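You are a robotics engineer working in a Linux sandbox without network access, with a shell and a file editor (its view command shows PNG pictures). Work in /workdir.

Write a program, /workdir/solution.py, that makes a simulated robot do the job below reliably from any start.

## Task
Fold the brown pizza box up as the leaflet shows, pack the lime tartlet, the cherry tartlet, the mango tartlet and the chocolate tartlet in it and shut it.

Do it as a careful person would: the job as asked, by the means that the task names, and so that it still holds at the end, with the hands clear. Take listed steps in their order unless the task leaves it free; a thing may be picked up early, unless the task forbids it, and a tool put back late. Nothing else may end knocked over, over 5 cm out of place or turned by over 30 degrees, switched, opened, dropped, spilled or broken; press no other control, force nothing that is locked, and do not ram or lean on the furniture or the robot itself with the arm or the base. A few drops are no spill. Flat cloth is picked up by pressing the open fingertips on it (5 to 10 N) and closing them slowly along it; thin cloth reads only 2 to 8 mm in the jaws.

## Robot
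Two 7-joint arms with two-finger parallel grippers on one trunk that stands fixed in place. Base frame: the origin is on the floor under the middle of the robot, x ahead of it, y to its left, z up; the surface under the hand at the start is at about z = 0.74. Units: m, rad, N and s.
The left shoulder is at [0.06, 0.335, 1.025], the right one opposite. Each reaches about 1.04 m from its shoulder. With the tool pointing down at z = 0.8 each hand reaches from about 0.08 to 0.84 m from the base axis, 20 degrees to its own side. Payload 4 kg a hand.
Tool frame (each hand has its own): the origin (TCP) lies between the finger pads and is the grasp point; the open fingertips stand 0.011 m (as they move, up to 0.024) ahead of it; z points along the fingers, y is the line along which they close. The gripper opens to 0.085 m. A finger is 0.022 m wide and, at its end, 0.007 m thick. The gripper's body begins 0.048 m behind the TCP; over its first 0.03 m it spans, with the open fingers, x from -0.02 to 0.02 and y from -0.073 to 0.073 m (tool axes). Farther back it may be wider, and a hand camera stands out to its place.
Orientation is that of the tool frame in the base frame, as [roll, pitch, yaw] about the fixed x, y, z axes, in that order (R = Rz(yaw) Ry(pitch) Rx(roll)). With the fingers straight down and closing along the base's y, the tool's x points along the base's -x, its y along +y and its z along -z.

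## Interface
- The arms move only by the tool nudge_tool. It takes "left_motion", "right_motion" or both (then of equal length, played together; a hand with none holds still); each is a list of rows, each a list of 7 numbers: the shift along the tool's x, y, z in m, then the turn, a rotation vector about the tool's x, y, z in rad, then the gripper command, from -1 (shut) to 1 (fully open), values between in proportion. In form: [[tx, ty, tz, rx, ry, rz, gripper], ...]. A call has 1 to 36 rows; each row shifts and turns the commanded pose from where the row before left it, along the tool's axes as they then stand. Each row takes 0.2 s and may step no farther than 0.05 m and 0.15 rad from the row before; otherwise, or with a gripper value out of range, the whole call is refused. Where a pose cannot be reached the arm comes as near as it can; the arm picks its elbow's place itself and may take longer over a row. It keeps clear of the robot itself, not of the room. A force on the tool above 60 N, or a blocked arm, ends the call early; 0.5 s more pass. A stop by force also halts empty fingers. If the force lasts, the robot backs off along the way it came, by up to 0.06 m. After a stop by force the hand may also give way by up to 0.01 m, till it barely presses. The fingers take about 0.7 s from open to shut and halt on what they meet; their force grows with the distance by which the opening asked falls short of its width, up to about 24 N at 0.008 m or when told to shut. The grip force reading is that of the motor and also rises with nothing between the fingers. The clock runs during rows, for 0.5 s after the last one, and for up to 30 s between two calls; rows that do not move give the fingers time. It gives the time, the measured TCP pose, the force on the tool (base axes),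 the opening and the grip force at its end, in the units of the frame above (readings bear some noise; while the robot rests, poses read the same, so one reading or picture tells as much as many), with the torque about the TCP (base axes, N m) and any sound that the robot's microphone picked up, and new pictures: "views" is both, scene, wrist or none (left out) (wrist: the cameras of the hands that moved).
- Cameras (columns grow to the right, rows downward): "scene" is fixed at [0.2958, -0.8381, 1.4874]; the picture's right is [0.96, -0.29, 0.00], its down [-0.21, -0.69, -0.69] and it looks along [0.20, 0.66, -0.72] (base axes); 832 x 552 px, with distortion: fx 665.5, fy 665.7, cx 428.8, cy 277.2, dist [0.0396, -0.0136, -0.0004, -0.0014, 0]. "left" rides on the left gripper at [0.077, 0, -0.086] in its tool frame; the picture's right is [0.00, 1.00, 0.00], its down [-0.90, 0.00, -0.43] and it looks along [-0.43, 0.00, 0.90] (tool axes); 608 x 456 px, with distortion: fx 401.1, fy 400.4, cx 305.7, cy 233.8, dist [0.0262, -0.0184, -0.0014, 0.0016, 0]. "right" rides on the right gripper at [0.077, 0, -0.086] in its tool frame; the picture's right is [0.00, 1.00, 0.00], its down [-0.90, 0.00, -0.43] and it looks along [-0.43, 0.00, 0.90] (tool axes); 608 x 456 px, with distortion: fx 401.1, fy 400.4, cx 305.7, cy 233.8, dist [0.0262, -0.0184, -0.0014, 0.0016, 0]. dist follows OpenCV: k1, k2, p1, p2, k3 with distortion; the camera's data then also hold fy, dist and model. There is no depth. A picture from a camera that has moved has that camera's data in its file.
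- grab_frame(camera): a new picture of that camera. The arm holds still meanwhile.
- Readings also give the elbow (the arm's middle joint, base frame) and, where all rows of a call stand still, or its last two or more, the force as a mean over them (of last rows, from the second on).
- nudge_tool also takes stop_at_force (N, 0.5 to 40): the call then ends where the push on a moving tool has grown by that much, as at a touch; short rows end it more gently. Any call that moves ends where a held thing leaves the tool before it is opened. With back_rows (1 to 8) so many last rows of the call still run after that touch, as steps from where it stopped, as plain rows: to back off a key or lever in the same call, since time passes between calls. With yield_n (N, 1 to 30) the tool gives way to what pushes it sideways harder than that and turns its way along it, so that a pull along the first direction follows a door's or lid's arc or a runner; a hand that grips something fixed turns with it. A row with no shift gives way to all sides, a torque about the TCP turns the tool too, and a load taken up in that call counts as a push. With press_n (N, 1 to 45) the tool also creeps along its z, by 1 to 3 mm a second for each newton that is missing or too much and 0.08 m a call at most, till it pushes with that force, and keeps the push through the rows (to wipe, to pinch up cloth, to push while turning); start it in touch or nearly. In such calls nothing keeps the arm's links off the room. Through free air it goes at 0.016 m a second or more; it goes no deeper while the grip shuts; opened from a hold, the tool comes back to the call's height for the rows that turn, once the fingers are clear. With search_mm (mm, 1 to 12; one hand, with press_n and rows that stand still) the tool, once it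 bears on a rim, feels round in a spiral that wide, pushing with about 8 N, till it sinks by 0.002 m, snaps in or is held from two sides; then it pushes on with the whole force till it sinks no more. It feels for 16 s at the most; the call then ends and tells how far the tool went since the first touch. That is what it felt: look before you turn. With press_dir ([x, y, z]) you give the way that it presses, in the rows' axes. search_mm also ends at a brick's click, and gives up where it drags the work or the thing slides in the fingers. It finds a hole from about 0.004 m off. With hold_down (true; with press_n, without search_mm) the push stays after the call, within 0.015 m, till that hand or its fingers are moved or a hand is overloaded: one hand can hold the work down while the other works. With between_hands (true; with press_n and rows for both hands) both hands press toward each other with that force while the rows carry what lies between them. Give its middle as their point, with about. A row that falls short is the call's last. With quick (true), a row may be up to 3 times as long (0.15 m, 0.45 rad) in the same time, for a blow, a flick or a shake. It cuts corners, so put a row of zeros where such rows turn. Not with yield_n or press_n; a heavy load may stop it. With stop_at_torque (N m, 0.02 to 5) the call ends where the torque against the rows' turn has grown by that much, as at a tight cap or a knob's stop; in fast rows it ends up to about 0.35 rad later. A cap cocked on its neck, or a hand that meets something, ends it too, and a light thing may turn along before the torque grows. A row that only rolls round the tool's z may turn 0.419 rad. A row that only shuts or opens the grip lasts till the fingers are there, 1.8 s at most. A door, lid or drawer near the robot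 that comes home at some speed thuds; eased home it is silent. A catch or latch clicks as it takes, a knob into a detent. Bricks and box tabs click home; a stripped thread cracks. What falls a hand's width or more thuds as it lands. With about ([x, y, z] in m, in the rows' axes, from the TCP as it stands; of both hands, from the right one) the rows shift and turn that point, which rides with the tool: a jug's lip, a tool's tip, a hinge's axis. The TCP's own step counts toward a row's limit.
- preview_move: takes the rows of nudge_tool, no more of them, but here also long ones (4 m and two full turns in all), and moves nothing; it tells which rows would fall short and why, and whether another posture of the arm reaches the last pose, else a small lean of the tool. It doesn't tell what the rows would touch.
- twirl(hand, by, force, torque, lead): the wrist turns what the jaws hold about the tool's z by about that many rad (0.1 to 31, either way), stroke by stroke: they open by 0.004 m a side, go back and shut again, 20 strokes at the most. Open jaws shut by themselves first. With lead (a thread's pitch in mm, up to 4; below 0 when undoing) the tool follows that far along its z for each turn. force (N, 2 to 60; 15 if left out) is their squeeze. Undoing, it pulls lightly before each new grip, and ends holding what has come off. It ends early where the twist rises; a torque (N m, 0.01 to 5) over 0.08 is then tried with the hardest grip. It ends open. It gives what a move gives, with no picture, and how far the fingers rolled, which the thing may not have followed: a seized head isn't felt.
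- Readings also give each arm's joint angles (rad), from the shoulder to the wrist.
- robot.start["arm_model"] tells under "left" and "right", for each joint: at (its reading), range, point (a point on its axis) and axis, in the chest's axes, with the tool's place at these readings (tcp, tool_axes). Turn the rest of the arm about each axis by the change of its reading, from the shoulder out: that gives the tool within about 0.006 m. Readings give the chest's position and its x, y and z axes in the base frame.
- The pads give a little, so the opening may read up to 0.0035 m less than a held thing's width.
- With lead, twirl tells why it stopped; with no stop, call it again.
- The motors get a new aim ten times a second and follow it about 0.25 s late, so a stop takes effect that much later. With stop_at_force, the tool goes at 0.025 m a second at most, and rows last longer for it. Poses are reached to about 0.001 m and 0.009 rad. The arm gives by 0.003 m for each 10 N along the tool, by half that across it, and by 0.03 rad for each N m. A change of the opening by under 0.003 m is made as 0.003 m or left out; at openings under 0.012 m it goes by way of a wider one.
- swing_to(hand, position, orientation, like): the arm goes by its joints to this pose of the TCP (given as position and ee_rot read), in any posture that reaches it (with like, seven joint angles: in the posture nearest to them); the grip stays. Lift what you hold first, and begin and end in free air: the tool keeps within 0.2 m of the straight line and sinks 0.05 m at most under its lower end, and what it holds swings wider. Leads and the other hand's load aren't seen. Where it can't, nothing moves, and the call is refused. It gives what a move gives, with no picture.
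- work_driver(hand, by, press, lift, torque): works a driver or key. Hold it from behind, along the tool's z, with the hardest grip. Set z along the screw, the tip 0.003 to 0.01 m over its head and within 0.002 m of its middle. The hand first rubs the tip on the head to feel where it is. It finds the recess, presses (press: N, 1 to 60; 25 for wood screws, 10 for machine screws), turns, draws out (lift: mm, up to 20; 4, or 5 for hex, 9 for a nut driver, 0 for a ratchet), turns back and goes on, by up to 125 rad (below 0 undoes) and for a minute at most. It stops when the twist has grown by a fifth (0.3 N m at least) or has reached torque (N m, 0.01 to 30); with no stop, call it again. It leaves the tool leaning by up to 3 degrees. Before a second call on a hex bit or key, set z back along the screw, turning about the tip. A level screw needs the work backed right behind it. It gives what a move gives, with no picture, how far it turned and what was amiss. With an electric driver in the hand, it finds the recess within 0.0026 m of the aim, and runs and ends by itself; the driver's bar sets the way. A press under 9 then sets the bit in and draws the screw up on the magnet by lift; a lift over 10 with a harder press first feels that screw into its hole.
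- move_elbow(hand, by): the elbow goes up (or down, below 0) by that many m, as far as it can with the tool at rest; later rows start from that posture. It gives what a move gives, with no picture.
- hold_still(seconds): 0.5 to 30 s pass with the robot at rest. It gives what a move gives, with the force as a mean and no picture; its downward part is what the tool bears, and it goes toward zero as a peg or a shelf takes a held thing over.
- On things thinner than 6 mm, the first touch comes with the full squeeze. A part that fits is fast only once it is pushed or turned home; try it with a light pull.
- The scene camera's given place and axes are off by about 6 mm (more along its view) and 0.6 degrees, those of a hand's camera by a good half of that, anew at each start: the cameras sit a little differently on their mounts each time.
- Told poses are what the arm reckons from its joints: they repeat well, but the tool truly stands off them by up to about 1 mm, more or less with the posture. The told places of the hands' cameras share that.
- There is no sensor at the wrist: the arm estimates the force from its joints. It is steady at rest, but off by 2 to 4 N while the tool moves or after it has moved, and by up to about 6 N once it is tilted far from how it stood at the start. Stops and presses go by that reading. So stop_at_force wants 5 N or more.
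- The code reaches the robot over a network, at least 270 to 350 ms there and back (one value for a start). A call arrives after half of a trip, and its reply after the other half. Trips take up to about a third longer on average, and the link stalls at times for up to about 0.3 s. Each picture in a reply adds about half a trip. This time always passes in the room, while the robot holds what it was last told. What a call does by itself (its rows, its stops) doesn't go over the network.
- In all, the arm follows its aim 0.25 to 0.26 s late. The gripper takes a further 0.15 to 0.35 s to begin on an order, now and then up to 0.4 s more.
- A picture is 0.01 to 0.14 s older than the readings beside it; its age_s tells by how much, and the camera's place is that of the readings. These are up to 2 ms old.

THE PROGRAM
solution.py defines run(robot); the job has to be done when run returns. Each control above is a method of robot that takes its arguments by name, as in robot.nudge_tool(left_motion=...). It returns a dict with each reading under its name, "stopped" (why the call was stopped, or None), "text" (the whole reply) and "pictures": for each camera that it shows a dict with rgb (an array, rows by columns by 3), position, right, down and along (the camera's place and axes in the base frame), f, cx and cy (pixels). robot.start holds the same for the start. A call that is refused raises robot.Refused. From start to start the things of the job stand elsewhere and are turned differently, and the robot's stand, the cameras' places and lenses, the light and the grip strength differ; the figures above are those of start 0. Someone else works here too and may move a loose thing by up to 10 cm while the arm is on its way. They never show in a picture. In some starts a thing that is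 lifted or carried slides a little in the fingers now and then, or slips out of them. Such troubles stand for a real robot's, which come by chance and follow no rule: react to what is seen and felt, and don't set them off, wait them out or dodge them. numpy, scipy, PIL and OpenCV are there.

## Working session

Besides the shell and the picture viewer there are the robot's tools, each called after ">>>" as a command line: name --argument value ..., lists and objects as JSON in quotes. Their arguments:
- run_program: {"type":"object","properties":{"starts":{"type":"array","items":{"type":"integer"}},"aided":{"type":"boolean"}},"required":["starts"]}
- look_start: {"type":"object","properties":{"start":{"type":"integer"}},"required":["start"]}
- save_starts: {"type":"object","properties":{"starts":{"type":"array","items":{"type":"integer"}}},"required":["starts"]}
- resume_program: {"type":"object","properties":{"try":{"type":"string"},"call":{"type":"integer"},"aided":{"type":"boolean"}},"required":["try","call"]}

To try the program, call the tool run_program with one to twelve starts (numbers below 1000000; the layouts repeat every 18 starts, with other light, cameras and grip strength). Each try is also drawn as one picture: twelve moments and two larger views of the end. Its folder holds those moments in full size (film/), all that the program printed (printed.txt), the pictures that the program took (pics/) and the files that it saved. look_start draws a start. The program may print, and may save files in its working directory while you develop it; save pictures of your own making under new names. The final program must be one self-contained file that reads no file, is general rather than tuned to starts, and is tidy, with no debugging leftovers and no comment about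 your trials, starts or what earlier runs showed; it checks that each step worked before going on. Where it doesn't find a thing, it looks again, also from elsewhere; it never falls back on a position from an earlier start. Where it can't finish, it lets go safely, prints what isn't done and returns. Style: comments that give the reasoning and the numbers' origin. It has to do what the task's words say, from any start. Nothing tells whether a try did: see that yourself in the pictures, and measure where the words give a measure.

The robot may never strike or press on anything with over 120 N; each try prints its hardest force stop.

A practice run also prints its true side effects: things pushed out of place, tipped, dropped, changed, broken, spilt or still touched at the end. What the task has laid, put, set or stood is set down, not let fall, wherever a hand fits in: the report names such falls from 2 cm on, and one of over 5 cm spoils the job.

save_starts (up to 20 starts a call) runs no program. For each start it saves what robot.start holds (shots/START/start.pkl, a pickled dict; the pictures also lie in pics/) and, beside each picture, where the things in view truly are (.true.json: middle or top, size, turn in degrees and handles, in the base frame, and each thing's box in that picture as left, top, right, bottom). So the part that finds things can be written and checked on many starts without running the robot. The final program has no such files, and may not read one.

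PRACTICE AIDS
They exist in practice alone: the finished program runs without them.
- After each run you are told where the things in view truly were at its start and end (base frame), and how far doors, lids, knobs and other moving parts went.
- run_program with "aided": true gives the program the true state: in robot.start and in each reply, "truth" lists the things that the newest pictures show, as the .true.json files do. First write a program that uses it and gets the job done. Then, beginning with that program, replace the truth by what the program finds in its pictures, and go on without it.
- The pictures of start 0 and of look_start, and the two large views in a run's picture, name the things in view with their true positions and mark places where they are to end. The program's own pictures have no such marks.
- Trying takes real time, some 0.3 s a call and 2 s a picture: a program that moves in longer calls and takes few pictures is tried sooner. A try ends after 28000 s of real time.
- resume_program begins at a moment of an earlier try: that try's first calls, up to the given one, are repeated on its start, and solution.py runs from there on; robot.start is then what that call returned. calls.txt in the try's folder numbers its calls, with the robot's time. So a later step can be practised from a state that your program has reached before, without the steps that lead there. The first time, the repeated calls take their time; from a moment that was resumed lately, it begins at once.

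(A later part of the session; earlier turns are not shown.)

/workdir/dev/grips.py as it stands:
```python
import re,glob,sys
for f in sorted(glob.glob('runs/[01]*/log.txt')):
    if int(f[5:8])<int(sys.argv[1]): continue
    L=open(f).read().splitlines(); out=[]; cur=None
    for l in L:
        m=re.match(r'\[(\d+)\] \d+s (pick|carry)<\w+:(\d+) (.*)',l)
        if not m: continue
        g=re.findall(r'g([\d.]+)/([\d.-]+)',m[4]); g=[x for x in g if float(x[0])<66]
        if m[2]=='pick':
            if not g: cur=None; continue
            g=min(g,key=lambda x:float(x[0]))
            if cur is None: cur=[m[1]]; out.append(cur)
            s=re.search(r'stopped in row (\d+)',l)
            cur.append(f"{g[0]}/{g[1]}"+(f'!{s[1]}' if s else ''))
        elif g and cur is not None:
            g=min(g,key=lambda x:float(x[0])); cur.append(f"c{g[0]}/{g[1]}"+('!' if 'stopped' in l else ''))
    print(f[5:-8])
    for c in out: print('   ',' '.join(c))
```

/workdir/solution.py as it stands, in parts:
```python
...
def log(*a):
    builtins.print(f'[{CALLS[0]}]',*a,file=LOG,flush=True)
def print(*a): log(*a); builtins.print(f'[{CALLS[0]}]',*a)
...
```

>>> run_program --starts '[241,247,250,240]' --aided false

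```text
start 241: the program ran to its end; ended at 263 s after 112 calls; force stops 0; side effects: tartlet broken; tartlet broken; picture: runs/096_start241/film.png
truly, at the start (base frame, m): brown pizza box middle [0.612, -0.091, 0.741], turned -18.0 degrees; lime tartlet middle [0.529, 0.313, 0.755], turned -98.0 degrees; brown pizza box inside top [0.612, -0.089, 0.743], turned -18.0 degrees; cherry tartlet middle [0.615, -0.412, 0.755], turned 63.0 degrees; mango tartlet middle [0.789, 0.321, 0.755], turned -4.0 degrees; chocolate tartlet middle [0.737, -0.52, 0.755], turned -149.0 degrees; brown pizza box inner wall middle [0.559, -0.25, 0.741], turned to 0.0 degrees (shut 90.0, open 0.0); brown pizza box left front ear middle [0.467, -0.17, 0.741], turned to 0.0 degrees (shut 90.0, open 0.0); brown pizza box wall top middle [0.567, -0.227, 0.741], turned to 0.0 degrees (shut 90.0, open 0.0); brown pizza box front wall middle [0.575, -0.203, 0.741], turned to -0.0 degrees (shut 90.0, open 0.0); brown pizza box left back ear middle [0.541, 0.056, 0.741], turned to 0.0 degrees (shut 90.0, open 0.0); brown pizza box left lid wing middle [0.586, 0.164, 0.741], turned to 0.0 degrees (shut 90.0, open 0.0); brown pizza box left side middle [0.504, -0.056, 0.741], turned to 0.0 degrees (shut 90.0, open 0.0); brown pizza box right front ear middle [0.681, -0.241, 0.741], turned to 0.0 degrees (shut 90.0, open 0.0); brown pizza box back wall middle [0.649, 0.021, 0.741], turned to -0.0 degrees (shut 90.0, open 0.0); brown pizza box lid middle [0.684, 0.129, 0.741], turned to 0.0 degrees (shut 90.0, open 0.0)
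truly, at the end (base frame, m): brown pizza box middle [0.612, -0.091, 0.741], turned -18.0 degrees; lime tartlet middle [0.598, 0.331, 0.755], turned -101.0 degrees; brown pizza box inside top [0.612, -0.089, 0.743], turned -18.0 degrees; cherry tartlet middle [0.615, -0.413, 0.755], turned 59.0 degrees; mango tartlet middle [0.79, 0.321, 0.755], turned -5.0 degrees; chocolate tartlet middle [0.736, -0.523, 0.755], turned -146.0 degrees; brown pizza box lid flap middle [0.718, 0.232, 0.741], turned to 0.0 degrees (shut 90.0, open 0.0); brown pizza box lid middle [0.684, 0.129, 0.741], turned to 0.0 degrees (shut 90.0, open 0.0); brown pizza box right lid wing middle [0.783, 0.099, 0.741], turned to 0.0 degrees (shut 90.0, open 0.0); brown pizza box left lid wing middle [0.586, 0.164, 0.741], turned to 0.0 degrees (shut 90.0, open 0.0); brown pizza box right front ear middle [0.681, -0.241, 0.741], turned to 0.0 degrees (shut 90.0, open 0.0); brown pizza box inner wall middle [0.559, -0.25, 0.741], turned to 0.0 degrees (shut 90.0, open 0.0); brown pizza box back wall middle [0.649, 0.021, 0.741], turned to -0.0 degrees (shut 90.0, open 0.0); brown pizza box right back ear middle [0.756, -0.015, 0.741], turned to 0.0 degrees (shut 90.0, open 0.0); brown pizza box wall top middle [0.567, -0.227, 0.741], turned to 0.0 degrees (shut 90.0, open 0.0); brown pizza box front wall middle [0.575, -0.203, 0.741], turned to -0.0 degrees (shut 90.0, open 0.0)
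truly, parts that move: brown pizza box inner wall turns from 90 (shut) to 0 (open) degrees: 0 at the start, 0 to 0 on the way, 0 at the end; brown pizza box left front ear turns from 90 (shut) to 0 (open) degrees: 0 at the start, 0 to 0 on the way, 0 at the end; brown pizza box wall top turns from 90 (shut) to 0 (open) degrees: 0 at the start, 0 to 0 on the way, 0 at the end; brown pizza box front wall turns from 90 (shut) to 0 (open) degrees: -0 at the start, -0 to -0 on the way, -0 at the end; brown pizza box left back ear turns from 90 (shut) to 0 (open) degrees: 0 at the start, 0 to 0 on the way, 0 at the end; brown pizza box left lid wing turns from 90 (shut) to 0 (open) degrees: 0 at the start, 0 to 0 on the way, 0 at the end; brown pizza box left side turns from 90 (shut) to 0 (open) degrees: 0 at the start, 0 to 0 on the way, 0 at the end; brown pizza box right front ear turns from 90 (shut) to 0 (open) degrees: 0 at the start, 0 to 0 on the way, 0 at the end

start 247: the program ran to its end; ended at 274 s after 118 calls; force stops 0; side effects: tartlet broken; picture: runs/096_start247/film.png
truly, at the start (base frame, m): brown pizza box middle [0.594, 0.038, 0.741], turned 21.0 degrees; lime tartlet middle [0.524, 0.456, 0.755], turned 36.0 degrees; brown pizza box inside top [0.593, 0.039, 0.743], turned 21.0 degrees; cherry tartlet middle [0.521, -0.352, 0.755], turned 170.0 degrees; mango tartlet middle [0.764, 0.333, 0.755], turned -83.0 degrees; chocolate tartlet middle [0.637, -0.342, 0.755], turned -146.0 degrees; brown pizza box lid middle [0.51, 0.253, 0.741], turned to 0.0 degrees (shut 90.0, open 0.0); brown pizza box lid flap middle [0.471, 0.354, 0.741], turned to 0.0 degrees (shut 90.0, open 0.0); brown pizza box left lid wing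 middle [0.412, 0.218, 0.741], turned to 0.0 degrees (shut 90.0, open 0.0); brown pizza box right lid wing middle [0.606, 0.293, 0.741], turned to 0.0 degrees (shut 90.0, open 0.0); brown pizza box back wall middle [0.551, 0.148, 0.741], turned to -0.0 degrees (shut 90.0, open 0.0); brown pizza box left back ear middle [0.446, 0.106, 0.741], turned to 0.0 degrees (shut 90.0, open 0.0); brown pizza box left front ear middle [0.532, -0.116, 0.741], turned to 0.0 degrees (shut 90.0, open 0.0); brown pizza box right back ear middle [0.656, 0.188, 0.741], turned to 0.0 degrees (shut 90.0, open 0.0); brown pizza box inner wall middle [0.654, -0.119, 0.741], turned to 0.0 degrees (shut 90.0, open 0.0); brown pizza box wall top middle [0.646, -0.096, 0.741], turned to 0.0 degrees (shut 90.0, open 0.0)
truly, at the end (base frame, m): brown pizza box middle [0.594, 0.038, 0.741], turned 21.0 degrees; brown pizza box inside top [0.593, 0.039, 0.743], turned 21.0 degrees; cherry tartlet middle [0.523, -0.351, 0.755], turned 169.0 degrees; mango tartlet middle [0.764, 0.333, 0.755], turned -82.0 degrees; chocolate tartlet middle [0.637, -0.341, 0.755], turned -146.0 degrees; brown pizza box right lid wing middle [0.606, 0.293, 0.741], turned to 0.0 degrees (shut 90.0, open 0.0); brown pizza box right back ear middle [0.656, 0.188, 0.741], turned to 0.0 degrees (shut 90.0, open 0.0); brown pizza box inner wall middle [0.654, -0.119, 0.741], turned to 0.0 degrees (shut 90.0, open 0.0); brown pizza box wall top middle [0.646, -0.096, 0.741], turned to 0.0 degrees (shut 90.0, open 0.0); brown pizza box left front ear middle [0.532, -0.116, 0.741], turned to 0.0 degrees (shut 90.0, open 0.0); brown pizza box right side middle [0.699, 0.078, 0.741], turned to 0.0 degrees (shut 90.0, open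 0.0); brown pizza box lid middle [0.51, 0.253, 0.741], turned to 0.0 degrees (shut 90.0, open 0.0); brown pizza box front wall middle [0.637, -0.073, 0.741], turned to -0.0 degrees (shut 90.0, open 0.0); brown pizza box back wall middle [0.551, 0.148, 0.741], turned to -0.0 degrees (shut 90.0, open 0.0); box leaflet middle [0.874, 0.047, 0.873], turned -83.0 degrees; brown pizza box right front ear middle [0.743, -0.034, 0.741], turned to 0.0 degrees (shut 90.0, open 0.0)
truly, parts that move: brown pizza box lid turns from 90 (shut) to 0 (open) degrees: 0 at the start, 0 to 0 on the way, 0 at the end; brown pizza box lid flap turns from 90 (shut) to 0 (open) degrees: 0 at the start, 0 to 0 on the way, 0 at the end; brown pizza box left lid wing turns from 90 (shut) to 0 (open) degrees: 0 at the start, 0 to 0 on the way, 0 at the end; brown pizza box right lid wing turns from 90 (shut) to 0 (open) degrees: 0 at the start, 0 to 0 on the way, 0 at the end; brown pizza box back wall turns from 90 (shut) to 0 (open) degrees: -0 at the start, -0 to -0 on the way, -0 at the end; brown pizza box left back ear turns from 90 (shut) to 0 (open) degrees: 0 at the start, 0 to 0 on the way, 0 at the end; brown pizza box left front ear turns from 90 (shut) to 0 (open) degrees: 0 at the start, 0 to 0 on the way, 0 at the end; brown pizza box right back ear turns from 90 (shut) to 0 (open) degrees: 0 at the start, 0 to 0 on the way, 0 at the end

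start 250: the program ran to its end; ended at 251 s after 108 calls; force stops 0; side effects: tartlet broken; picture: runs/096_start250/film.png
truly, at the start (base frame, m): brown pizza box middle [0.542, -0.037, 0.741], turned -16.0 degrees; lime tartlet middle [0.396, 0.157, 0.755], turned -148.0 degrees; brown pizza box inside top [0.543, -0.035, 0.743], turned -16.0 degrees; cherry tartlet middle [0.442, -0.383, 0.755], turned 96.0 degrees; mango tartlet middle [0.639, 0.377, 0.755], turned -12.0 degrees; chocolate tartlet middle [0.523, -0.318, 0.755], turned -8.0 degrees; brown pizza box inner wall middle [0.496, -0.198, 0.741], turned to 0.0 degrees (shut 90.0, open 0.0); brown pizza box wall top middle [0.503, -0.175, 0.741], turned to 0.0 degrees (shut 90.0, open 0.0); brown pizza box front wall middle [0.51, -0.151, 0.741], turned to -0.0 degrees (shut 90.0, open 0.0); brown pizza box right front ear middle [0.618, -0.184, 0.741], turned to 0.0 degrees (shut 90.0, open 0.0); brown pizza box left front ear middle [0.401, -0.122, 0.741], turned to 0.0 degrees (shut 90.0, open 0.0); brown pizza box right side middle [0.651, -0.068, 0.741], turned to 0.0 degrees (shut 90.0, open 0.0); brown pizza box left back ear middle [0.466, 0.107, 0.741], turned to 0.0 degrees (shut 90.0, open 0.0); brown pizza box left side middle [0.434, -0.006, 0.741], turned to 0.0 degrees (shut 90.0, open 0.0); brown pizza box left lid wing middle [0.507, 0.217, 0.741], turned to 0.0 degrees (shut 90.0, open 0.0); brown pizza box back wall middle [0.575, 0.077, 0.741], turned to -0.0 degrees (shut 90.0, open 0.0)
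truly, at the end (base frame, m): brown pizza box middle [0.542, -0.037, 0.741], turned -16.0 degrees; brown pizza box inside top [0.543, -0.035, 0.743], turned -16.0 degrees; cherry tartlet middle [0.443, -0.383, 0.755], turned 97.0 degrees; mango tartlet middle [0.639, 0.376, 0.755], turned -11.0 degrees; chocolate tartlet middle [0.522, -0.319, 0.755], turned -11.0 degrees; brown pizza box lid flap middle [0.636, 0.29, 0.741], turned to 0.0 degrees (shut 90.0, open 0.0); brown pizza box inner wall middle [0.496, -0.198, 0.741], turned to 0.0 degrees (shut 90.0, open 0.0); brown pizza box wall top middle [0.503, -0.175, 0.741], turned to 0.0 degrees (shut 90.0, open 0.0); brown pizza box right front ear middle [0.618, -0.184, 0.741], turned to 0.0 degrees (shut 90.0, open 0.0); brown pizza box front wall middle [0.51, -0.151, 0.741], turned to -0.0 degrees (shut 90.0, open 0.0); brown pizza box lid middle [0.606, 0.185, 0.741], turned to 0.0 degrees (shut 90.0, open 0.0); brown pizza box left lid wing middle [0.507, 0.217, 0.741], turned to 0.0 degrees (shut 90.0, open 0.0); brown pizza box right lid wing middle [0.707, 0.159, 0.741], turned to 0.0 degrees (shut 90.0, open 0.0); brown pizza box left front ear middle [0.401, -0.122, 0.741], turned to 0.0 degrees (shut 90.0, open 0.0); brown pizza box right side middle [0.651, -0.068, 0.741], turned to 0.0 degrees (shut 90.0, open 0.0); brown pizza box back wall middle [0.575, 0.077, 0.741], turned to -0.0 degrees (shut 90.0, open 0.0)
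truly, parts that move: brown pizza box inner wall turns from 90 (shut) to 0 (open) degrees: 0 at the start, 0 to 0 on the way, 0 at the end; brown pizza box wall top turns from 90 (shut) to 0 (open) degrees: 0 at the start, 0 to 0 on the way, 0 at the end; brown pizza box front wall turns from 90 (shut) to 0 (open) degrees: -0 at the start, -0 to -0 on the way, -0 at the end; brown pizza box right front ear turns from 90 (shut) to 0 (open) degrees: 0 at the start, 0 to 0 on the way, 0 at the end; brown pizza box left front ear turns from 90 (shut) to 0 (open) degrees: 0 at the start, 0 to 0 on the way, 0 at the end; brown pizza box right side turns from 90 (shut) to 0 (open) degrees: 0 at the start, 0 to 0 on the way, 0 at the end; brown pizza box left back ear turns from 90 (shut) to 0 (open) degrees: 0 at the start, 0 to 0 on the way, 0 at the end; brown pizza box left side turns from 90 (shut) to 0 (open) degrees: 0 at the start, 0 to 0 on the way, 0 at the end

start 240: the program ran to its end; ended at 352 s after 156 calls; force stops 0; side effects: none; picture: runs/096_start240/film.png
truly, at the start (base frame, m): brown pizza box middle [0.609, -0.133, 0.741], turned 5.0 degrees; lime tartlet middle [0.512, 0.276, 0.755], turned 56.0 degrees; brown pizza box inside top [0.609, -0.131, 0.743], turned 5.0 degrees; cherry tartlet middle [0.546, -0.415, 0.755], turned -139.0 degrees; mango tartlet middle [0.709, 0.263, 0.755], turned 47.0 degrees; chocolate tartlet middle [0.675, -0.465, 0.755], turned -177.0 degrees; brown pizza box left lid wing middle [0.484, 0.091, 0.741], turned to 0.0 degrees (shut 90.0, open 0.0); brown pizza box left front ear middle [0.508, -0.263, 0.741], turned to 0.0 degrees (shut 90.0, open 0.0); brown pizza box lid middle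 [0.588, 0.097, 0.741], turned to 0.0 degrees (shut 90.0, open 0.0); brown pizza box lid flap middle [0.578, 0.205, 0.741], turned to 0.0 degrees (shut 90.0, open 0.0); brown pizza box left side middle [0.497, -0.143, 0.741], turned to 0.0 degrees (shut 90.0, open 0.0); brown pizza box back wall middle [0.598, -0.015, 0.741], turned to -0.0 degrees (shut 90.0, open 0.0); brown pizza box left back ear middle [0.486, -0.026, 0.741], turned to 0.0 degrees (shut 90.0, open 0.0); brown pizza box front wall middle [0.62, -0.251, 0.741], turned to -0.0 degrees (shut 90.0, open 0.0); brown pizza box wall top middle [0.623, -0.275, 0.741], turned to 0.0 degrees (shut 90.0, open 0.0); brown pizza box right lid wing middle [0.691, 0.11, 0.741], turned to 0.0 degrees (shut 90.0, open 0.0)
truly, at the end (base frame, m): brown pizza box middle [0.609, -0.133, 0.741], turned 5.0 degrees; lime tartlet middle [0.51, 0.279, 0.755], turned 56.0 degrees; mango tartlet middle [0.709, 0.265, 0.755], turned 56.0 degrees; chocolate tartlet middle [0.676, -0.469, 0.755], turned -169.0 degrees; brown pizza box lid flap middle [0.578, 0.205, 0.741], turned to 0.0 degrees (shut 90.0, open 0.0); brown pizza box right lid wing middle [0.691, 0.11, 0.741], turned to 0.0 degrees (shut 90.0, open 0.0); brown pizza box inner wall middle [0.625, -0.3, 0.741], turned to 0.0 degrees (shut 90.0, open 0.0); brown pizza box lid middle [0.588, 0.097, 0.741], turned to 0.0 degrees (shut 90.0, open 0.0); brown pizza box right back ear middle [0.711, -0.005, 0.741], turned to 0.0 degrees (shut 90.0, open 0.0); brown pizza box left lid wing middle [0.484, 0.091, 0.741], turned to 0.0 degrees (shut 90.0, open 0.0); brown pizza box back wall middle [0.598, -0.015, 0.741], turned to -0.0 degrees (shut 90.0, open 0.0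); brown pizza box right side middle [0.722, -0.122, 0.741], turned to 0.0 degrees (shut 90.0, open 0.0); box leaflet middle [0.937, -0.21, 0.873], turned -107.0 degrees; brown pizza box left back ear middle [0.486, -0.026, 0.741], turned to 0.0 degrees (shut 90.0, open 0.0); brown pizza box left side middle [0.497, -0.143, 0.741], turned to 0.0 degrees (shut 90.0, open 0.0)
truly, parts that move: brown pizza box left lid wing turns from 90 (shut) to 0 (open) degrees: 0 at the start, 0 to 0 on the way, 0 at the end; brown pizza box left front ear turns from 90 (shut) to 0 (open) degrees: 0 at the start, 0 to 0 on the way, 0 at the end; brown pizza box lid turns from 90 (shut) to 0 (open) degrees: 0 at the start, 0 to 0 on the way, 0 at the end; brown pizza box lid flap turns from 90 (shut) to 0 (open) degrees: 0 at the start, 0 to 0 on the way, 0 at the end; brown pizza box left side turns from 90 (shut) to 0 (open) degrees: 0 at the start, 0 to 0 on the way, 0 at the end; brown pizza box back wall turns from 90 (shut) to 0 (open) degrees: -0 at the start, -0 to -0 on the way, -0 at the end; brown pizza box left back ear turns from 90 (shut) to 0 (open) degrees: 0 at the start, 0 to 0 on the way, 0 at the end; brown pizza box front wall turns from 90 (shut) to 0 (open) degrees: -0 at the start, -0 to -0 on the way, -0 at the end
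```

```bash
cd /workdir; for d in runs/096_*; do echo $d; grep -E "RES|free" $d/log.txt | cut -c1-400; done
```

```text
runs/096_start240
[5] free left 70.9/0.1 48.8/0.1
[7] free right 70.0/0.1 47.9/0.1
[45] RES lime l lean0 A:50.8/4.4 A:50.8/5.3 A:51.2/3.9 A:50.8/5.0 A:51.2/4.2 A:50.8/4.6 A:51.2/4.6 A:50.8/4.9 A:50.8/4.6 A:50.8/5.5 A:51.2/4.4 A:50.8/5.0
[85] RES cher r lean0 A:50.5/6.3 A:50.8/4.7 A:!8@50>50.2/5.1 A:50.2/4.2 A:49.5/4.0 A:50.2/3.2 A:!8@51>49.5/3.6 A:49.5/3.3 A:45.9/18.2 A:47.9/3.2 A:48.8/1.6 A:!8@50>48.5/0.9
[113] RES mang l lean0 A:50.5/5.9 A:50.5/6.0 A:50.5/5.8 A:50.5/5.5 A:50.8/4.4 A:50.5/5.0 A:49.2/6.0 A:48.8/0.7
[153] RES choc r lean0 A:52.8/7.5 A:52.8/6.1 A:52.8/5.8 A:52.8/5.5 A:52.8/6.1 A:52.5/7.2 A:52.5/6.2 A:52.1/4.3 A:52.1/6.8 A:52.1/3.7 A:52.1/6.7 A:52.1/3.9
runs/096_start241
[5] free left 70.0/0.1 48.1/0.1
[7] free right 70.4/0.0 48.4/0.0
[46] RES lime l lean0 A:51.7/6.3 A:51.7/5.5 A:51.1/8.0 A:51.7/4.6 A:51.1/6.2 A:50.8/6.1 A:!8@52>51.1/4.8 A:!8@51>50.8/6.5 A:50.8/4.5 A:50.8/6.0 A:!8@51>48.8/27.0 A:50.8/4.8
[62] RES cher r lean0 A:50.0/7.8 A:49.1/1.5 A:48.8/1.9 A:48.4/0.9
[69] RES mang l lean10 A:!8@48>48.4/0.1
[109] RES choc r lean5 A:52.0/7.2 A:52.0/7.2 A:52.0/7.4 A:52.0/3.8 A:52.0/8.2 A:52.0/4.1 A:52.0/7.5 A:52.0/4.8 A:52.0/8.1 A:52.0/4.6 A:52.0/8.0 A:52.0/3.7
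runs/096_start247
[5] free left 70.0/0.1 48.0/0.0
[7] free right 70.4/0.1 48.4/0.1
[28] RES lime l lean0 A:51.2/7.3 A:51.6/5.5 A:51.2/7.0 A:51.2/5.0 A:50.8/5.5 A:!8@50>54.8/0.0
[68] RES cher r lean0 A:49.2/1.7 A:48.8/1.7 A:!8@49>48.8/1.6 A:!8@50>48.8/2.2 A:!8@49>48.8/1.9 A:!8@49>48.8/1.3 A:48.4/1.7 A:48.8/1.3 A:!8@48>48.8/1.6 A:!8@50>48.4/1.9 A:!8@50>48.4/1.8 A:48.8/0.9
[75] RES mang l lean5 A:49.6/0.0
[115] RES choc r lean0 A:52.0/6.7 A:52.0/7.1 A:52.0/6.7 A:52.0/7.1 A:52.0/7.4 A:52.0/7.1 A:52.0/6.7 A:52.0/7.8 A:52.0/7.1 A:52.0/7.1 A:52.0/7.2 A:52.0/7.6
runs/096_start250
[5] free left 70.8/0.0 48.4/0.0
[7] free right 70.8/0.0 47.6/0.2
[45] RES lime l lean0 A:!8@57>50.8/6.4 A:!8@51>50.8/6.2 A:50.8/6.1 A:51.2/8.1 A:50.8/4.7 A:50.8/5.4 A:!8@51>50.8/6.5 A:50.8/4.4 A:!8@51>50.8/4.6 A:50.8/5.3 A:50.8/4.6 A:50.8/6.1
[52] RES cher r lean0 A:!8@48>48.8/0.4
[65] RES mang l lean0 A:50.0/4.8 A:!8@51>48.4/1.3 A:48.8/1.1
[105] RES choc r lean0 A:52.0/7.2 A:52.0/7.3 A:52.0/7.3 A:52.0/7.2 A:52.0/8.6 A:52.0/4.2 A:52.0/6.4 A:52.0/7.2 A:52.0/6.8 A:52.0/8.1 A:52.0/4.7 A:52.0/7.8
```

```bash
cd /workdir; for b in 7 8 10; do echo "== bak$b"; grep -n "def pick" -A42 src_bak$b/p6.py | grep -n -i -B2 -A9 "for gap in" | cut -d- -f3- | cut -c1-150; done; python3 dev/grips.py 72 | sed 's/ c[0-9.]*\/[0-9.]*//g' | awk '/^0/{printf "\n%s",$0;next}{ $1=""; printf " |%s",$0}' | awk 'length>20' | grep -v "^09[1-9]" | cut -c1-330
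```

```text
== bak7
== bak8
        # The fluted rim is 51 to 53 mm across and the grip grows by 2.6 N a mm, while 7 N leave a dent.
        # The jaws chatter on the soft pastry if they creep up to it, so each try is one clean step.

            with suppress(Trouble):         # the first touch is at times taken for a lost grip
                arms.move({hand: [Way(gap=60, rows=4), Way(gap=gap, rows=4)]})
            arms.wait(0.8)
            if self.gripping(hand, 1.5):
                return along, camera
        self.let_go(name, hand)
        raise Trouble('the %s tartlet is not in the fingers' % name)

    def gripping(self, hand, force=1.0):
== bak10
        # The fluted rim is 51 to 53 mm across and the grip grows by 2.6 N a mm, while 7 N leave a dent.
        # The jaws chatter on the soft pastry if they creep up to it, so each try is one clean step.

            with suppress(Trouble):         # the first touch is at times taken for a lost grip
                arms.move({hand: [Way(gap=60, rows=4), Way(gap=gap, rows=4)]})
            arms.wait(0.8)
            if self.gripping(hand, 1.5):
                return along, camera
        self.let_go(name, hand)
        raise Trouble('the %s tartlet is not in the fingers' % name)

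    def gripping(self, hand, force=1.0):
072_start20 | 52.4/3.3 52.4/3.3 63.2/0.1 63.2/0.1 63.2/0.2 51.2/2.7 51.2/3.0 63.2/0.0 63.2/0.1 63.2/0.1 51.6/3.0 51.6/3.0 62.8/0.0 62.8/0.1 62.8/0.1 52.8/6.3 52.8/6.4
072_start22 | 51.5/5.8 51.5/5.7 | 51.9/3.8 51.9/4.5 63.2/0.0 63.2/0.0 63.2/0.0 50.7/4.2 50.7/3.5 63.2/0.2 63.2/0.1 63.2/0.1 50.7/4.7 50.7/4.5 62.8/0.1 62.8/0.0 62.8/0.1 52.6/5.8 52.6/6.2
072_start23 | 52.9/4.6 52.9/4.7 | 52.6/5.1 52.6/4.4 | 51.5/3.1 51.5/3.2! | 52.6/3.9 52.6/3.7 63.7/0.1 63.7/0.0 63.7/0.1 51.1/1.7 51.1/2.0 62.6/0.0 62.6/0.1 62.6/0.1 51.5/3.0 51.5/2.1 62.6/0.0 63.4/0.0 63.4/0.1 52.6/3.9 52.6/3.6! | 52.9/5.7 52.9/5.7
072_start24 | 51.2/2.3 51.2/2.3 | 51.2/3.2 51.2/2.6 62.8/0.1 63.2/0.1 63.2/0.0 51.6/1.7 51.6/2.9 62.8/0.0 62.8/0.0 62.8/0.1 51.6/2.8 51.6/3.0 62.8/0.0 62.8/0.0 62.8/0.0 52.8/5.7 52.8/5.1
072_start26 | 50.9/6.0 50.9/5.2 63.1/0.1 63.1/0.1 63.1/0.0 50.9/4.3 50.9/4.4 63.1/0.0 63.1/0.0 63.1/0.2 50.9/4.8 50.9/4.9 62.7/0.0 62.7/0.1 62.7/0.0 52.8/6.3 52.8/6.5! | 52.4/6.0 52.4/6.2
072_start27 | 51.5/2.2 51.5/2.9 63.2/0.0 63.2/0.1 63.2/0.0 51.5/2.6 51.5/2.4 63.2/0.0 63.2/0.0 63.2/0.0 51.5/2.7 51.5/1.9 63.2/0.1 63.2/0.0 63.2/0.1!1
072_start28 | 51.7/2.7 51.7/2.5
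072_start30 | 51.6/2.6 51.6/3.0 | 51.6/3.3 51.6/2.9 62.8/0.0 62.8/0.0 62.8/0.1 51.6/3.2 51.6/2.3!
075_start31 | 51.5/14.3!8 51.9/1.8 | 51.5/1.2 51.5/1.2 50.3/2.8 50.3/3.3 | 51.5/0.0!8 51.9/0.0 50.7/1.3 50.7/1.7! | 51.1/0.4 51.1/0.0 50.7/1.3 50.7/1.1 49.9/1.9 49.9/2.4 | 51.9/2.1 51.9/2.3
075_start33 | 52.0/1.4 52.0/2.0 | 52.0/1.2 52.0/1.1 51.7/2.6 51.7/3.0 | 52.4/1.3 52.4/1.4 51.7/2.3 51.7/2.3 | 52.0/1.1 52.0/1.4 51.2/2.6 51.2/2.8 | 52.0/0.9 52.0/1.4 52.0/3.2 52.0/3.6
075_start34 | 52.1/1.8 52.1/2.0 | 53.2/1.8!8 52.4/2.0 | 52.1/0.3!8 52.1/1.1 51.5/3.2 51.5/2.7 | 52.1/1.9 52.1/1.9 | 51.5/1.1 51.5/0.7 50.7/2.3 50.7/2.8 | 52.4/2.1 52.4/1.6
075_start35 | 52.8/2.1 52.8/2.3 | 54.0/2.0!8 52.8/2.0 | 51.6/2.7 51.6/2.7 | 52.4/1.8 52.4/1.6 | 53.2/2.8 53.2/3.0
075_start45 | 52.0/1.7 52.0/1.5 | 52.4/1.4 52.4/1.6 | 52.4/1.0 52.4/1.5 | 52.7/2.4 52.7/2.0
075_start46 | 52.0/1.6 52.0/1.3 56.3/1.8!8 50.8/0.2 48.8/4.2 48.8/3.6
075_start48 | 52.1/2.1 52.1/1.8 | 52.1/1.0 52.1/1.0 51.2/3.1 51.2/3.1 | 51.5/0.1!8 52.1/0.5 50.8/2.0 50.8/1.7 | 51.5/2.8 51.5/2.9 | 52.7/3.0 52.7/3.5! | 52.1/2.3 52.1/2.2
083_start32 | 52.0/0.7 52.0/1.5
085_start36 | 51.8/0.7 51.8/0.6 51.1/2.4 51.1/3.6 | 51.8/1.2 51.8/1.5 | 51.5/1.1 51.5/1.3 51.1/1.6 51.1/1.7 | 51.5/1.2 51.5/1.1 51.5/1.5 51.5/1.6 | 52.6/3.2 52.6/3.4
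085_start37 | 52.3/1.8 52.3/2.2 | 60.5/0.0!8 52.1/0.6 51.1/2.2 51.1/1.9 | 54.7/2.0!8 52.1/1.6 | 52.3/2.4 52.3/1.9
085_start38 | 55.3/1.0!8 52.4/2.6 | 51.6/1.1 51.6/1.4 50.8/3.4 50.8/3.7 | 52.0/1.9 52.0/1.7 | 54.3/2.4!8 52.8/4.1
085_start39 | 53.6/0.0!8 51.1/1.1 50.7/1.1 50.7/1.9 | 51.4/0.2 51.4/0.6 50.7/0.0!8 50.7/0.1 50.0/2.0 50.0/1.7 | 52.2/1.1 52.2/1.3 51.1/3.2 51.1/2.9 | 53.6/0.0!8 51.4/1.3 51.1/1.5 51.1/1.3 50.7/2.2 50.7/2.5 | 51.1/0.1 51.1/0.1 50.3/1.0 50.3/0.7 49.2/3.3 49.2/3.0 | 52.9/3.8 52.9/3.7
085_start41 | 52.8/3.7 52.8/3.4 | 52.8/3.5 52.8/3.2 | 52.0/1.5 52.0/1.4 51.6/3.0 51.6/3.1 | 60.4/0.6 51.2/0.7 50.4/0.3 50.4/0.3 50.0/1.3 50.0/1.3 48.8/4.2 48.8/4.0 | 56.0/2.1!8 52.4/1.6 | 52.8/2.6 52.8/1.9
085_start43 | 58.0/1.4!8 52.0/1.1 51.6/3.0 51.6/4.0 | 52.0/1.2 52.0/1.0 51.2/2.9 51.2/3.0 | 51.6/1.5 51.6/1.4 51.2/2.3 51.2/1.6 | 52.0/1.7 52.0/1.3 51.6/2.9 51.6/3.3 | 52.4/1.9 52.4/2.3
085_start50 | 52.5/2.7!8 52.2/1.6 | 53.2/0.0!8 51.1/1.3 51.1/1.8 51.1/1.5 | 53.6/0.0!8 51.4/2.2 | 56.3/1.5!8 52.5/2.4
085_start64 | 56.8/2.0!8 51.3/4.4 | 52.4/2.5 52.4/3.4 | 52.0/1.3 52.0/1.6 | 52.0/1.8 52.0/1.8 | 52.4/2.9 52.4/2.2
088_start37 | 52.3/2.0 52.3/2.2 | 60.5/0.1!8 52.1/1.1 51.1/2.5 51.1/2.0 | 52.8/0.7!8 52.1/1.3 51.1/3.0 51.1/3.0 | 52.3/1.5 52.3/1.8
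089_start40 | 52.4/1.7 52.4/1.5 | 52.4/2.5 52.4/2.3 | 52.4/1.5 52.4/0.8 51.7/2.7 51.7/1.8 | 51.9/1.6 51.9/1.7 | 52.8/2.2 52.8/2.5
089_start42 | 51.7/1.8 51.7/1.6 | 51.7/1.7 52.1/1.7 | 50.9/4.8 50.9/3.4 | 52.1/1.8 52.1/2.0 | 52.8/3.4 52.8/3.8! | 52.4/3.1 52.4/2.9
089_start44 | 52.5/2.0 52.5/2.5 | 51.9/1.4 51.9/1.5 | 52.5/1.4 52.5/0.9 51.6/3.0 51.6/2.9 | 52.8/3.3 52.8/3.2! | 51.9/2.0 51.9/1.8
089_start47 | 52.0/1.3 52.0/1.5 | 52.0/2.0!8 51.6/1.7 | 52.0/1.3 52.0/2.2 | 51.6/1.7 51.6/0.7 51.6/2.9!8 51.2/2.1 | 53.2/3.0 53.2/3.1
089_start51 | 52.0/5.0!8 52.0/2.2 | 52.0/1.7 52.0/1.2 51.5/3.5 51.5/3.8 | 52.0/1.5 52.0/1.4 51.5/2.4 51.5/2.1 | 52.0/1.7 52.0/1.7 | 52.0/2.9 52.0/3.2
089_start52 | 52.0/1.3 52.0/1.1 51.5/2.2 51.5/2.8 | 52.5/1.5 52.5/2.6 | 52.0/1.4 52.0/0.9 51.5/2.9 51.5/3.1 | 53.6/0.0!8 51.5/1.9 | 51.5/0.4 51.5/0.9 53.6/2.3!8 51.5/3.2 | 52.5/1.6 52.5/1.9
089_start53 | 52.4/2.4 52.4/2.5 | 52.4/1.8 52.4/1.8 | 52.1/1.7 52.1/1.5 | 52.1/1.2 52.1/1.8 | 52.9/3.5 52.9/3.9
089_start57 | 51.9/0.8!8 51.9/0.9 51.6/3.3 51.6/3.1 | 51.9/0.8 51.9/1.5 | 54.0/0.2!8 51.6/1.4 51.3/2.0 51.3/2.1 | 52.8/3.8 52.8/3.4
```

```bash
cd /workdir; grep -n "def pick" -A48 runs/072_start20/solution.py | cut -c1-150 | tail -32; grep -n "def grip_offset" -A4 runs/072_start20/solution.py; grep -E "pick|carry|let_go" runs/072_start26/log.txt | head -12 | cut -c1-200
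```

```text
843-                raise Trouble('the %s tartlet was not where it had been' % name)
844-            if np.linalg.norm(seen - place) < 15:
845-                break
846-        arms.move({hand: [Way(seen + offset + 48 * Z, gap=70, rows=3)]})
847-        arms.move({hand: [Way(seen + offset + self.ground(seen) * Z)]}, stop_at_force=8)
848-        # The fluted rim is 51 to 53 mm across and the grip grows by 2.6 N a mm, while 7 N leave a dent.
849-        # The jaws chatter on the soft pastry if they creep up to it, so each try is one clean step.
850-        for gap in (50, 48.5, 47):
851-            with suppress(Trouble):         # the first touch is at times taken for a lost grip
852-                arms.move({hand: [Way(gap=60, rows=4), Way(gap=gap, rows=4)]})
853-            arms.wait(0.8)
854-            if self.gripping(hand, 1.5):
855-                return along, camera
856-        self.let_go(name, hand)
857-        raise Trouble('the %s tartlet is not in the fingers' % name)
858-
859-    def gripping(self, hand, force=1.0):
860-        return 45 < self.arms.opening(hand) < 56 and self.arms.reply[hand + '_grip_force'] >= force
861-
862-    def ground(self, place):
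863-        """The height of what lies under a place: card or the table."""
864-        x, y, _ = self.box.frame.from_room(place)
865-        flat = self.box.folds['back'] < 10
866-        return CARD if abs(x) < 91 and -97 < y < (323 if flat else 97) else 0
867-
868-    def carry(self, name, hand, grasp, route):
869-        """Carries the held tartlet's foot along (room place, fingers' direction) pairs and sets it down."""
870-        arms, (along, camera) = self.arms, grasp
871-        route = [(vec(*self.tartlets[name][:2], route[0][0][2]), along)] + route
872-        ways = [Way(place + self.grip_offset(direction), direction, camera, rows=2) for place, direction in route]
873-        try:
874-            try:
822:    def grip_offset(along):
823-        """From a tartlet's foot to the fingertips that hold it by the rim, 4 mm clear of the ground."""
824-        return RIM * Z + along * (RIM - 4 - 11 * np.hypot(*along[:2])) / -along[2]
825-
826-    def pick(self, name, hand, lean=0):
[138] 525s pick<pack_one:830 l[541.8 102.3 319.8] F[ 0.2 -0.5 -0.7] r[ 430.3 -430.6  260.6] F[ 1.2  0.4 -0.1]
[139] 530s shoot<pick:712 l[447.7 291.1  66.6] F[ 0.2  1.1 -0.8] g85.1/0.1 r[ 430.4 -430.6  260.5] F[ 1.4  1.  -0.4]
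[140] 532s pick<pack_one:846 l[449.3 294.8  54.9] F[ 0.1  1.4 -2.8] g70.3/0.0 r[ 430.4 -430.5  260.5] F[ 1.4  1.1 -0.4]
[141] 534s pick<pack_one:847 l[449.6 295.    7.2] F[ 0.9  0.3 -3.3] g70.3/0.0 r[ 430.4 -430.5  260.5] F[ 1.4  1.2 -0.4]
[142] 538s pick<pack_one:852 l[449.6 295.    6.7] F[ 0.7  0.7 -0.8] g50.9/6.0 r[ 430.4 -430.5  260.5] F[ 1.3  1.  -0.3]
[143] 540s pick<pack_one:853 l[449.6 295.    6.7] F[ 0.8  0.8 -0.9] g50.9/5.2 r[ 430.4 -430.5  260.5] F[ 1.3  1.  -0.4]
[144] 547s carry<pack_one:875 l[578.1 -66.   58.7] F[ 0.6  1.1 -2.9] g50.9/5.5 r[ 430.5 -430.5  260.5] F[1.4 1.1 0.1]
[145] 550s carry<pack_one:882 l[578.1 -67.    9.5] F[ 0.2  2.  -1.9] g50.9/5.8 r[ 430.4 -430.5  260.4] F[1.3 1.1 0.2]
[146] 552s let_go<carry:902 l[577.5 -66.1   9.8] F[-0.1  1.5 -2.6] g63.1/0.0 r[ 430.4 -430.5  260.5] F[1.3 1.1 0.2]
[147] 554s let_go<carry:903 l[577.6 -65.6  75.9] F[1.  0.2 0.4] g63.1/0.0 r[ 430.4 -430.5  260.4] F[1.3 1.1 0.1]
[148] 558s pick<pack_one:830 l[429.9 430.4 260. ] F[-0.1  2.7 -0.7] g63.1/0.1 r[ 430.6 -430.2  260.4] F[0.7 0.2 1.1]
[149] 561s shoot<pick:712 l[429.8 430.4 260. ] F[ 0.1  2.4 -0.9] g63.1/0.1 r[ 504.6 -444.3   63.6] F[ 1.  -0.1  0.5] g85.1/0.0
```

```bash
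cd /workdir; python3 - <<'P'
import glob,re
for d in sorted(glob.glob('runs/072_*')+glob.glob('runs/075_*')+glob.glob('runs/094_*')):
    T={int(l.split()[0]):float(l.split()[1]) for l in open(d+'/calls.txt') if l.split()[0].isdigit()}
    o=[]; prev=''
    L=[l for l in open(d+'/log.txt') if re.match(r'\[\d+\] \d+s pick<',l)]
    for l in L:
        n=int(l[1:l.index(']')]); g=[x for x in re.findall(r'g([\d.]+)/([\d.-]+)',l) if float(x[0])<62]
        if g and not prev: o.append(f"{T[n]-T[n-1]:.1f}s:{g[0][0]}/{g[0][1]}"+('!' if 'stopped' in l else ''))
        prev=g
    print(d[5:],*o)
P
diff <(sed -n '/^class Arms/,/^# ---/p' runs/072_start20/solution.py) <(sed -n '/^class Arms/,/^# ---/p' runs/075_start31/solution.py); diff <(sed -n '/def pick/,/def gripping/p' runs/072_start20/solution.py) <(sed -n '/def pick/,/def gripping/p' runs/075_start31/solution.py)
```

```text
072_start20 3.2s:52.4/3.3 3.6s:51.2/2.7 3.4s:51.6/3.0 3.4s:52.8/6.3
072_start22 3.5s:51.5/5.8 3.2s:51.9/3.8 3.5s:50.7/4.2 3.3s:50.7/4.7 3.5s:52.6/5.8
072_start23 3.2s:52.9/4.6 2.8s:52.6/5.1 2.8s:51.5/3.1 3.4s:52.6/3.9 3.1s:51.1/1.7 3.4s:51.5/3.0 3.3s:52.6/3.9 3.0s:52.9/5.7
072_start24 2.8s:51.2/2.3 3.3s:51.2/3.2 3.2s:51.6/1.7 3.4s:51.6/2.8 3.2s:52.8/5.7
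072_start26 3.5s:50.9/6.0 3.5s:50.9/4.3 3.3s:50.9/4.8 3.3s:52.8/6.3 3.1s:52.4/6.0
072_start27 3.4s:51.5/2.2 3.5s:51.5/2.6 3.2s:51.5/2.7
072_start28 3.3s:51.7/2.7
072_start30 3.2s:51.6/2.6 3.2s:51.6/3.3 3.2s:51.6/3.2
075_start31 3.9s:51.5/14.3! 3.3s:51.5/1.2 3.5s:51.5/0.0! 3.3s:51.1/0.4 3.3s:51.9/2.1
075_start32
075_start33 3.3s:52.0/1.4 3.0s:52.0/1.2 3.3s:52.4/1.3 3.8s:52.0/1.1 2.9s:52.0/0.9
075_start34 3.4s:52.1/1.8 3.5s:53.2/1.8! 3.6s:52.1/0.3! 3.0s:52.1/1.9 3.2s:51.5/1.1 3.1s:52.4/2.1
075_start35 3.2s:52.8/2.1 3.6s:54.0/2.0! 3.5s:51.6/2.7 3.4s:52.4/1.8 3.3s:53.2/2.8
075_start45 3.3s:52.0/1.7 3.0s:52.4/1.4 3.3s:52.4/1.0 3.1s:52.7/2.4
075_start46 3.1s:52.0/1.6
075_start48 2.8s:52.1/2.1 3.2s:52.1/1.0 3.5s:51.5/0.1! 3.5s:51.5/2.8 3.2s:52.7/3.0 3.4s:52.1/2.3
094_start203 2.4s:52.5/6.7 2.4s:51.3/5.3 2.4s:50.4/5.6 2.4s:50.4/6.0 2.4s:52.5/9.5
094_start216 2.4s:51.1/3.3 2.5s:51.1/3.8 2.5s:50.4/3.0 2.4s:50.4/3.9 2.5s:52.6/3.8
094_start221 3.0s:52.5/5.8 2.4s:51.7/4.3 3.7s:50.4/4.8 3.8s:50.8/5.2 2.4s:52.5/3.5
094_start223 2.4s:51.7/3.7 2.4s:51.2/4.5 2.4s:50.4/4.7 2.4s:50.4/5.3 2.4s:52.4/4.9
094_start226 2.6s:50.7/4.4 2.4s:51.5/3.3 2.4s:50.7/4.0 2.4s:50.7/4.5 2.5s:52.3/3.6
094_start228 2.5s:50.7/4.1 2.5s:51.3/2.9 2.4s:50.7/4.6 2.6s:51.3/3.7 2.5s:52.8/3.7 2.4s:52.8/4.0
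094_start231 2.5s:51.2/5.7 2.4s:50.9/5.4 2.5s:50.4/5.8 2.4s:50.4/5.2 3.2s:52.0/4.0
094_start233 3.1s:52.0/5.1 3.1s:52.0/4.9 3.0s:50.3/5.4 2.4s:50.0/8.0 2.5s:52.9/6.0
103c103
<         """A move through free air. Where it comes to rest shows how far the command has crept from what was reckoned."""
---
>         """A move through free air. Its end shows how far the command has crept from what was reckoned."""
105a106
>             # Only part of the miss is taken over, as the rest may be the joints' friction.
107c108
<             self.aim[hand] = (tcp + 0.6 * (self.measured(hand)[0] - tcp), axes)     # the rest may be the joints' friction
---
>             self.aim[hand] = (tcp + 0.6 * (self.measured(hand)[0] - tcp), axes)
25c25
<         for gap in (50, 48.5, 47):
---
>         for gap in (51, 50, 49, 48, 47):
```

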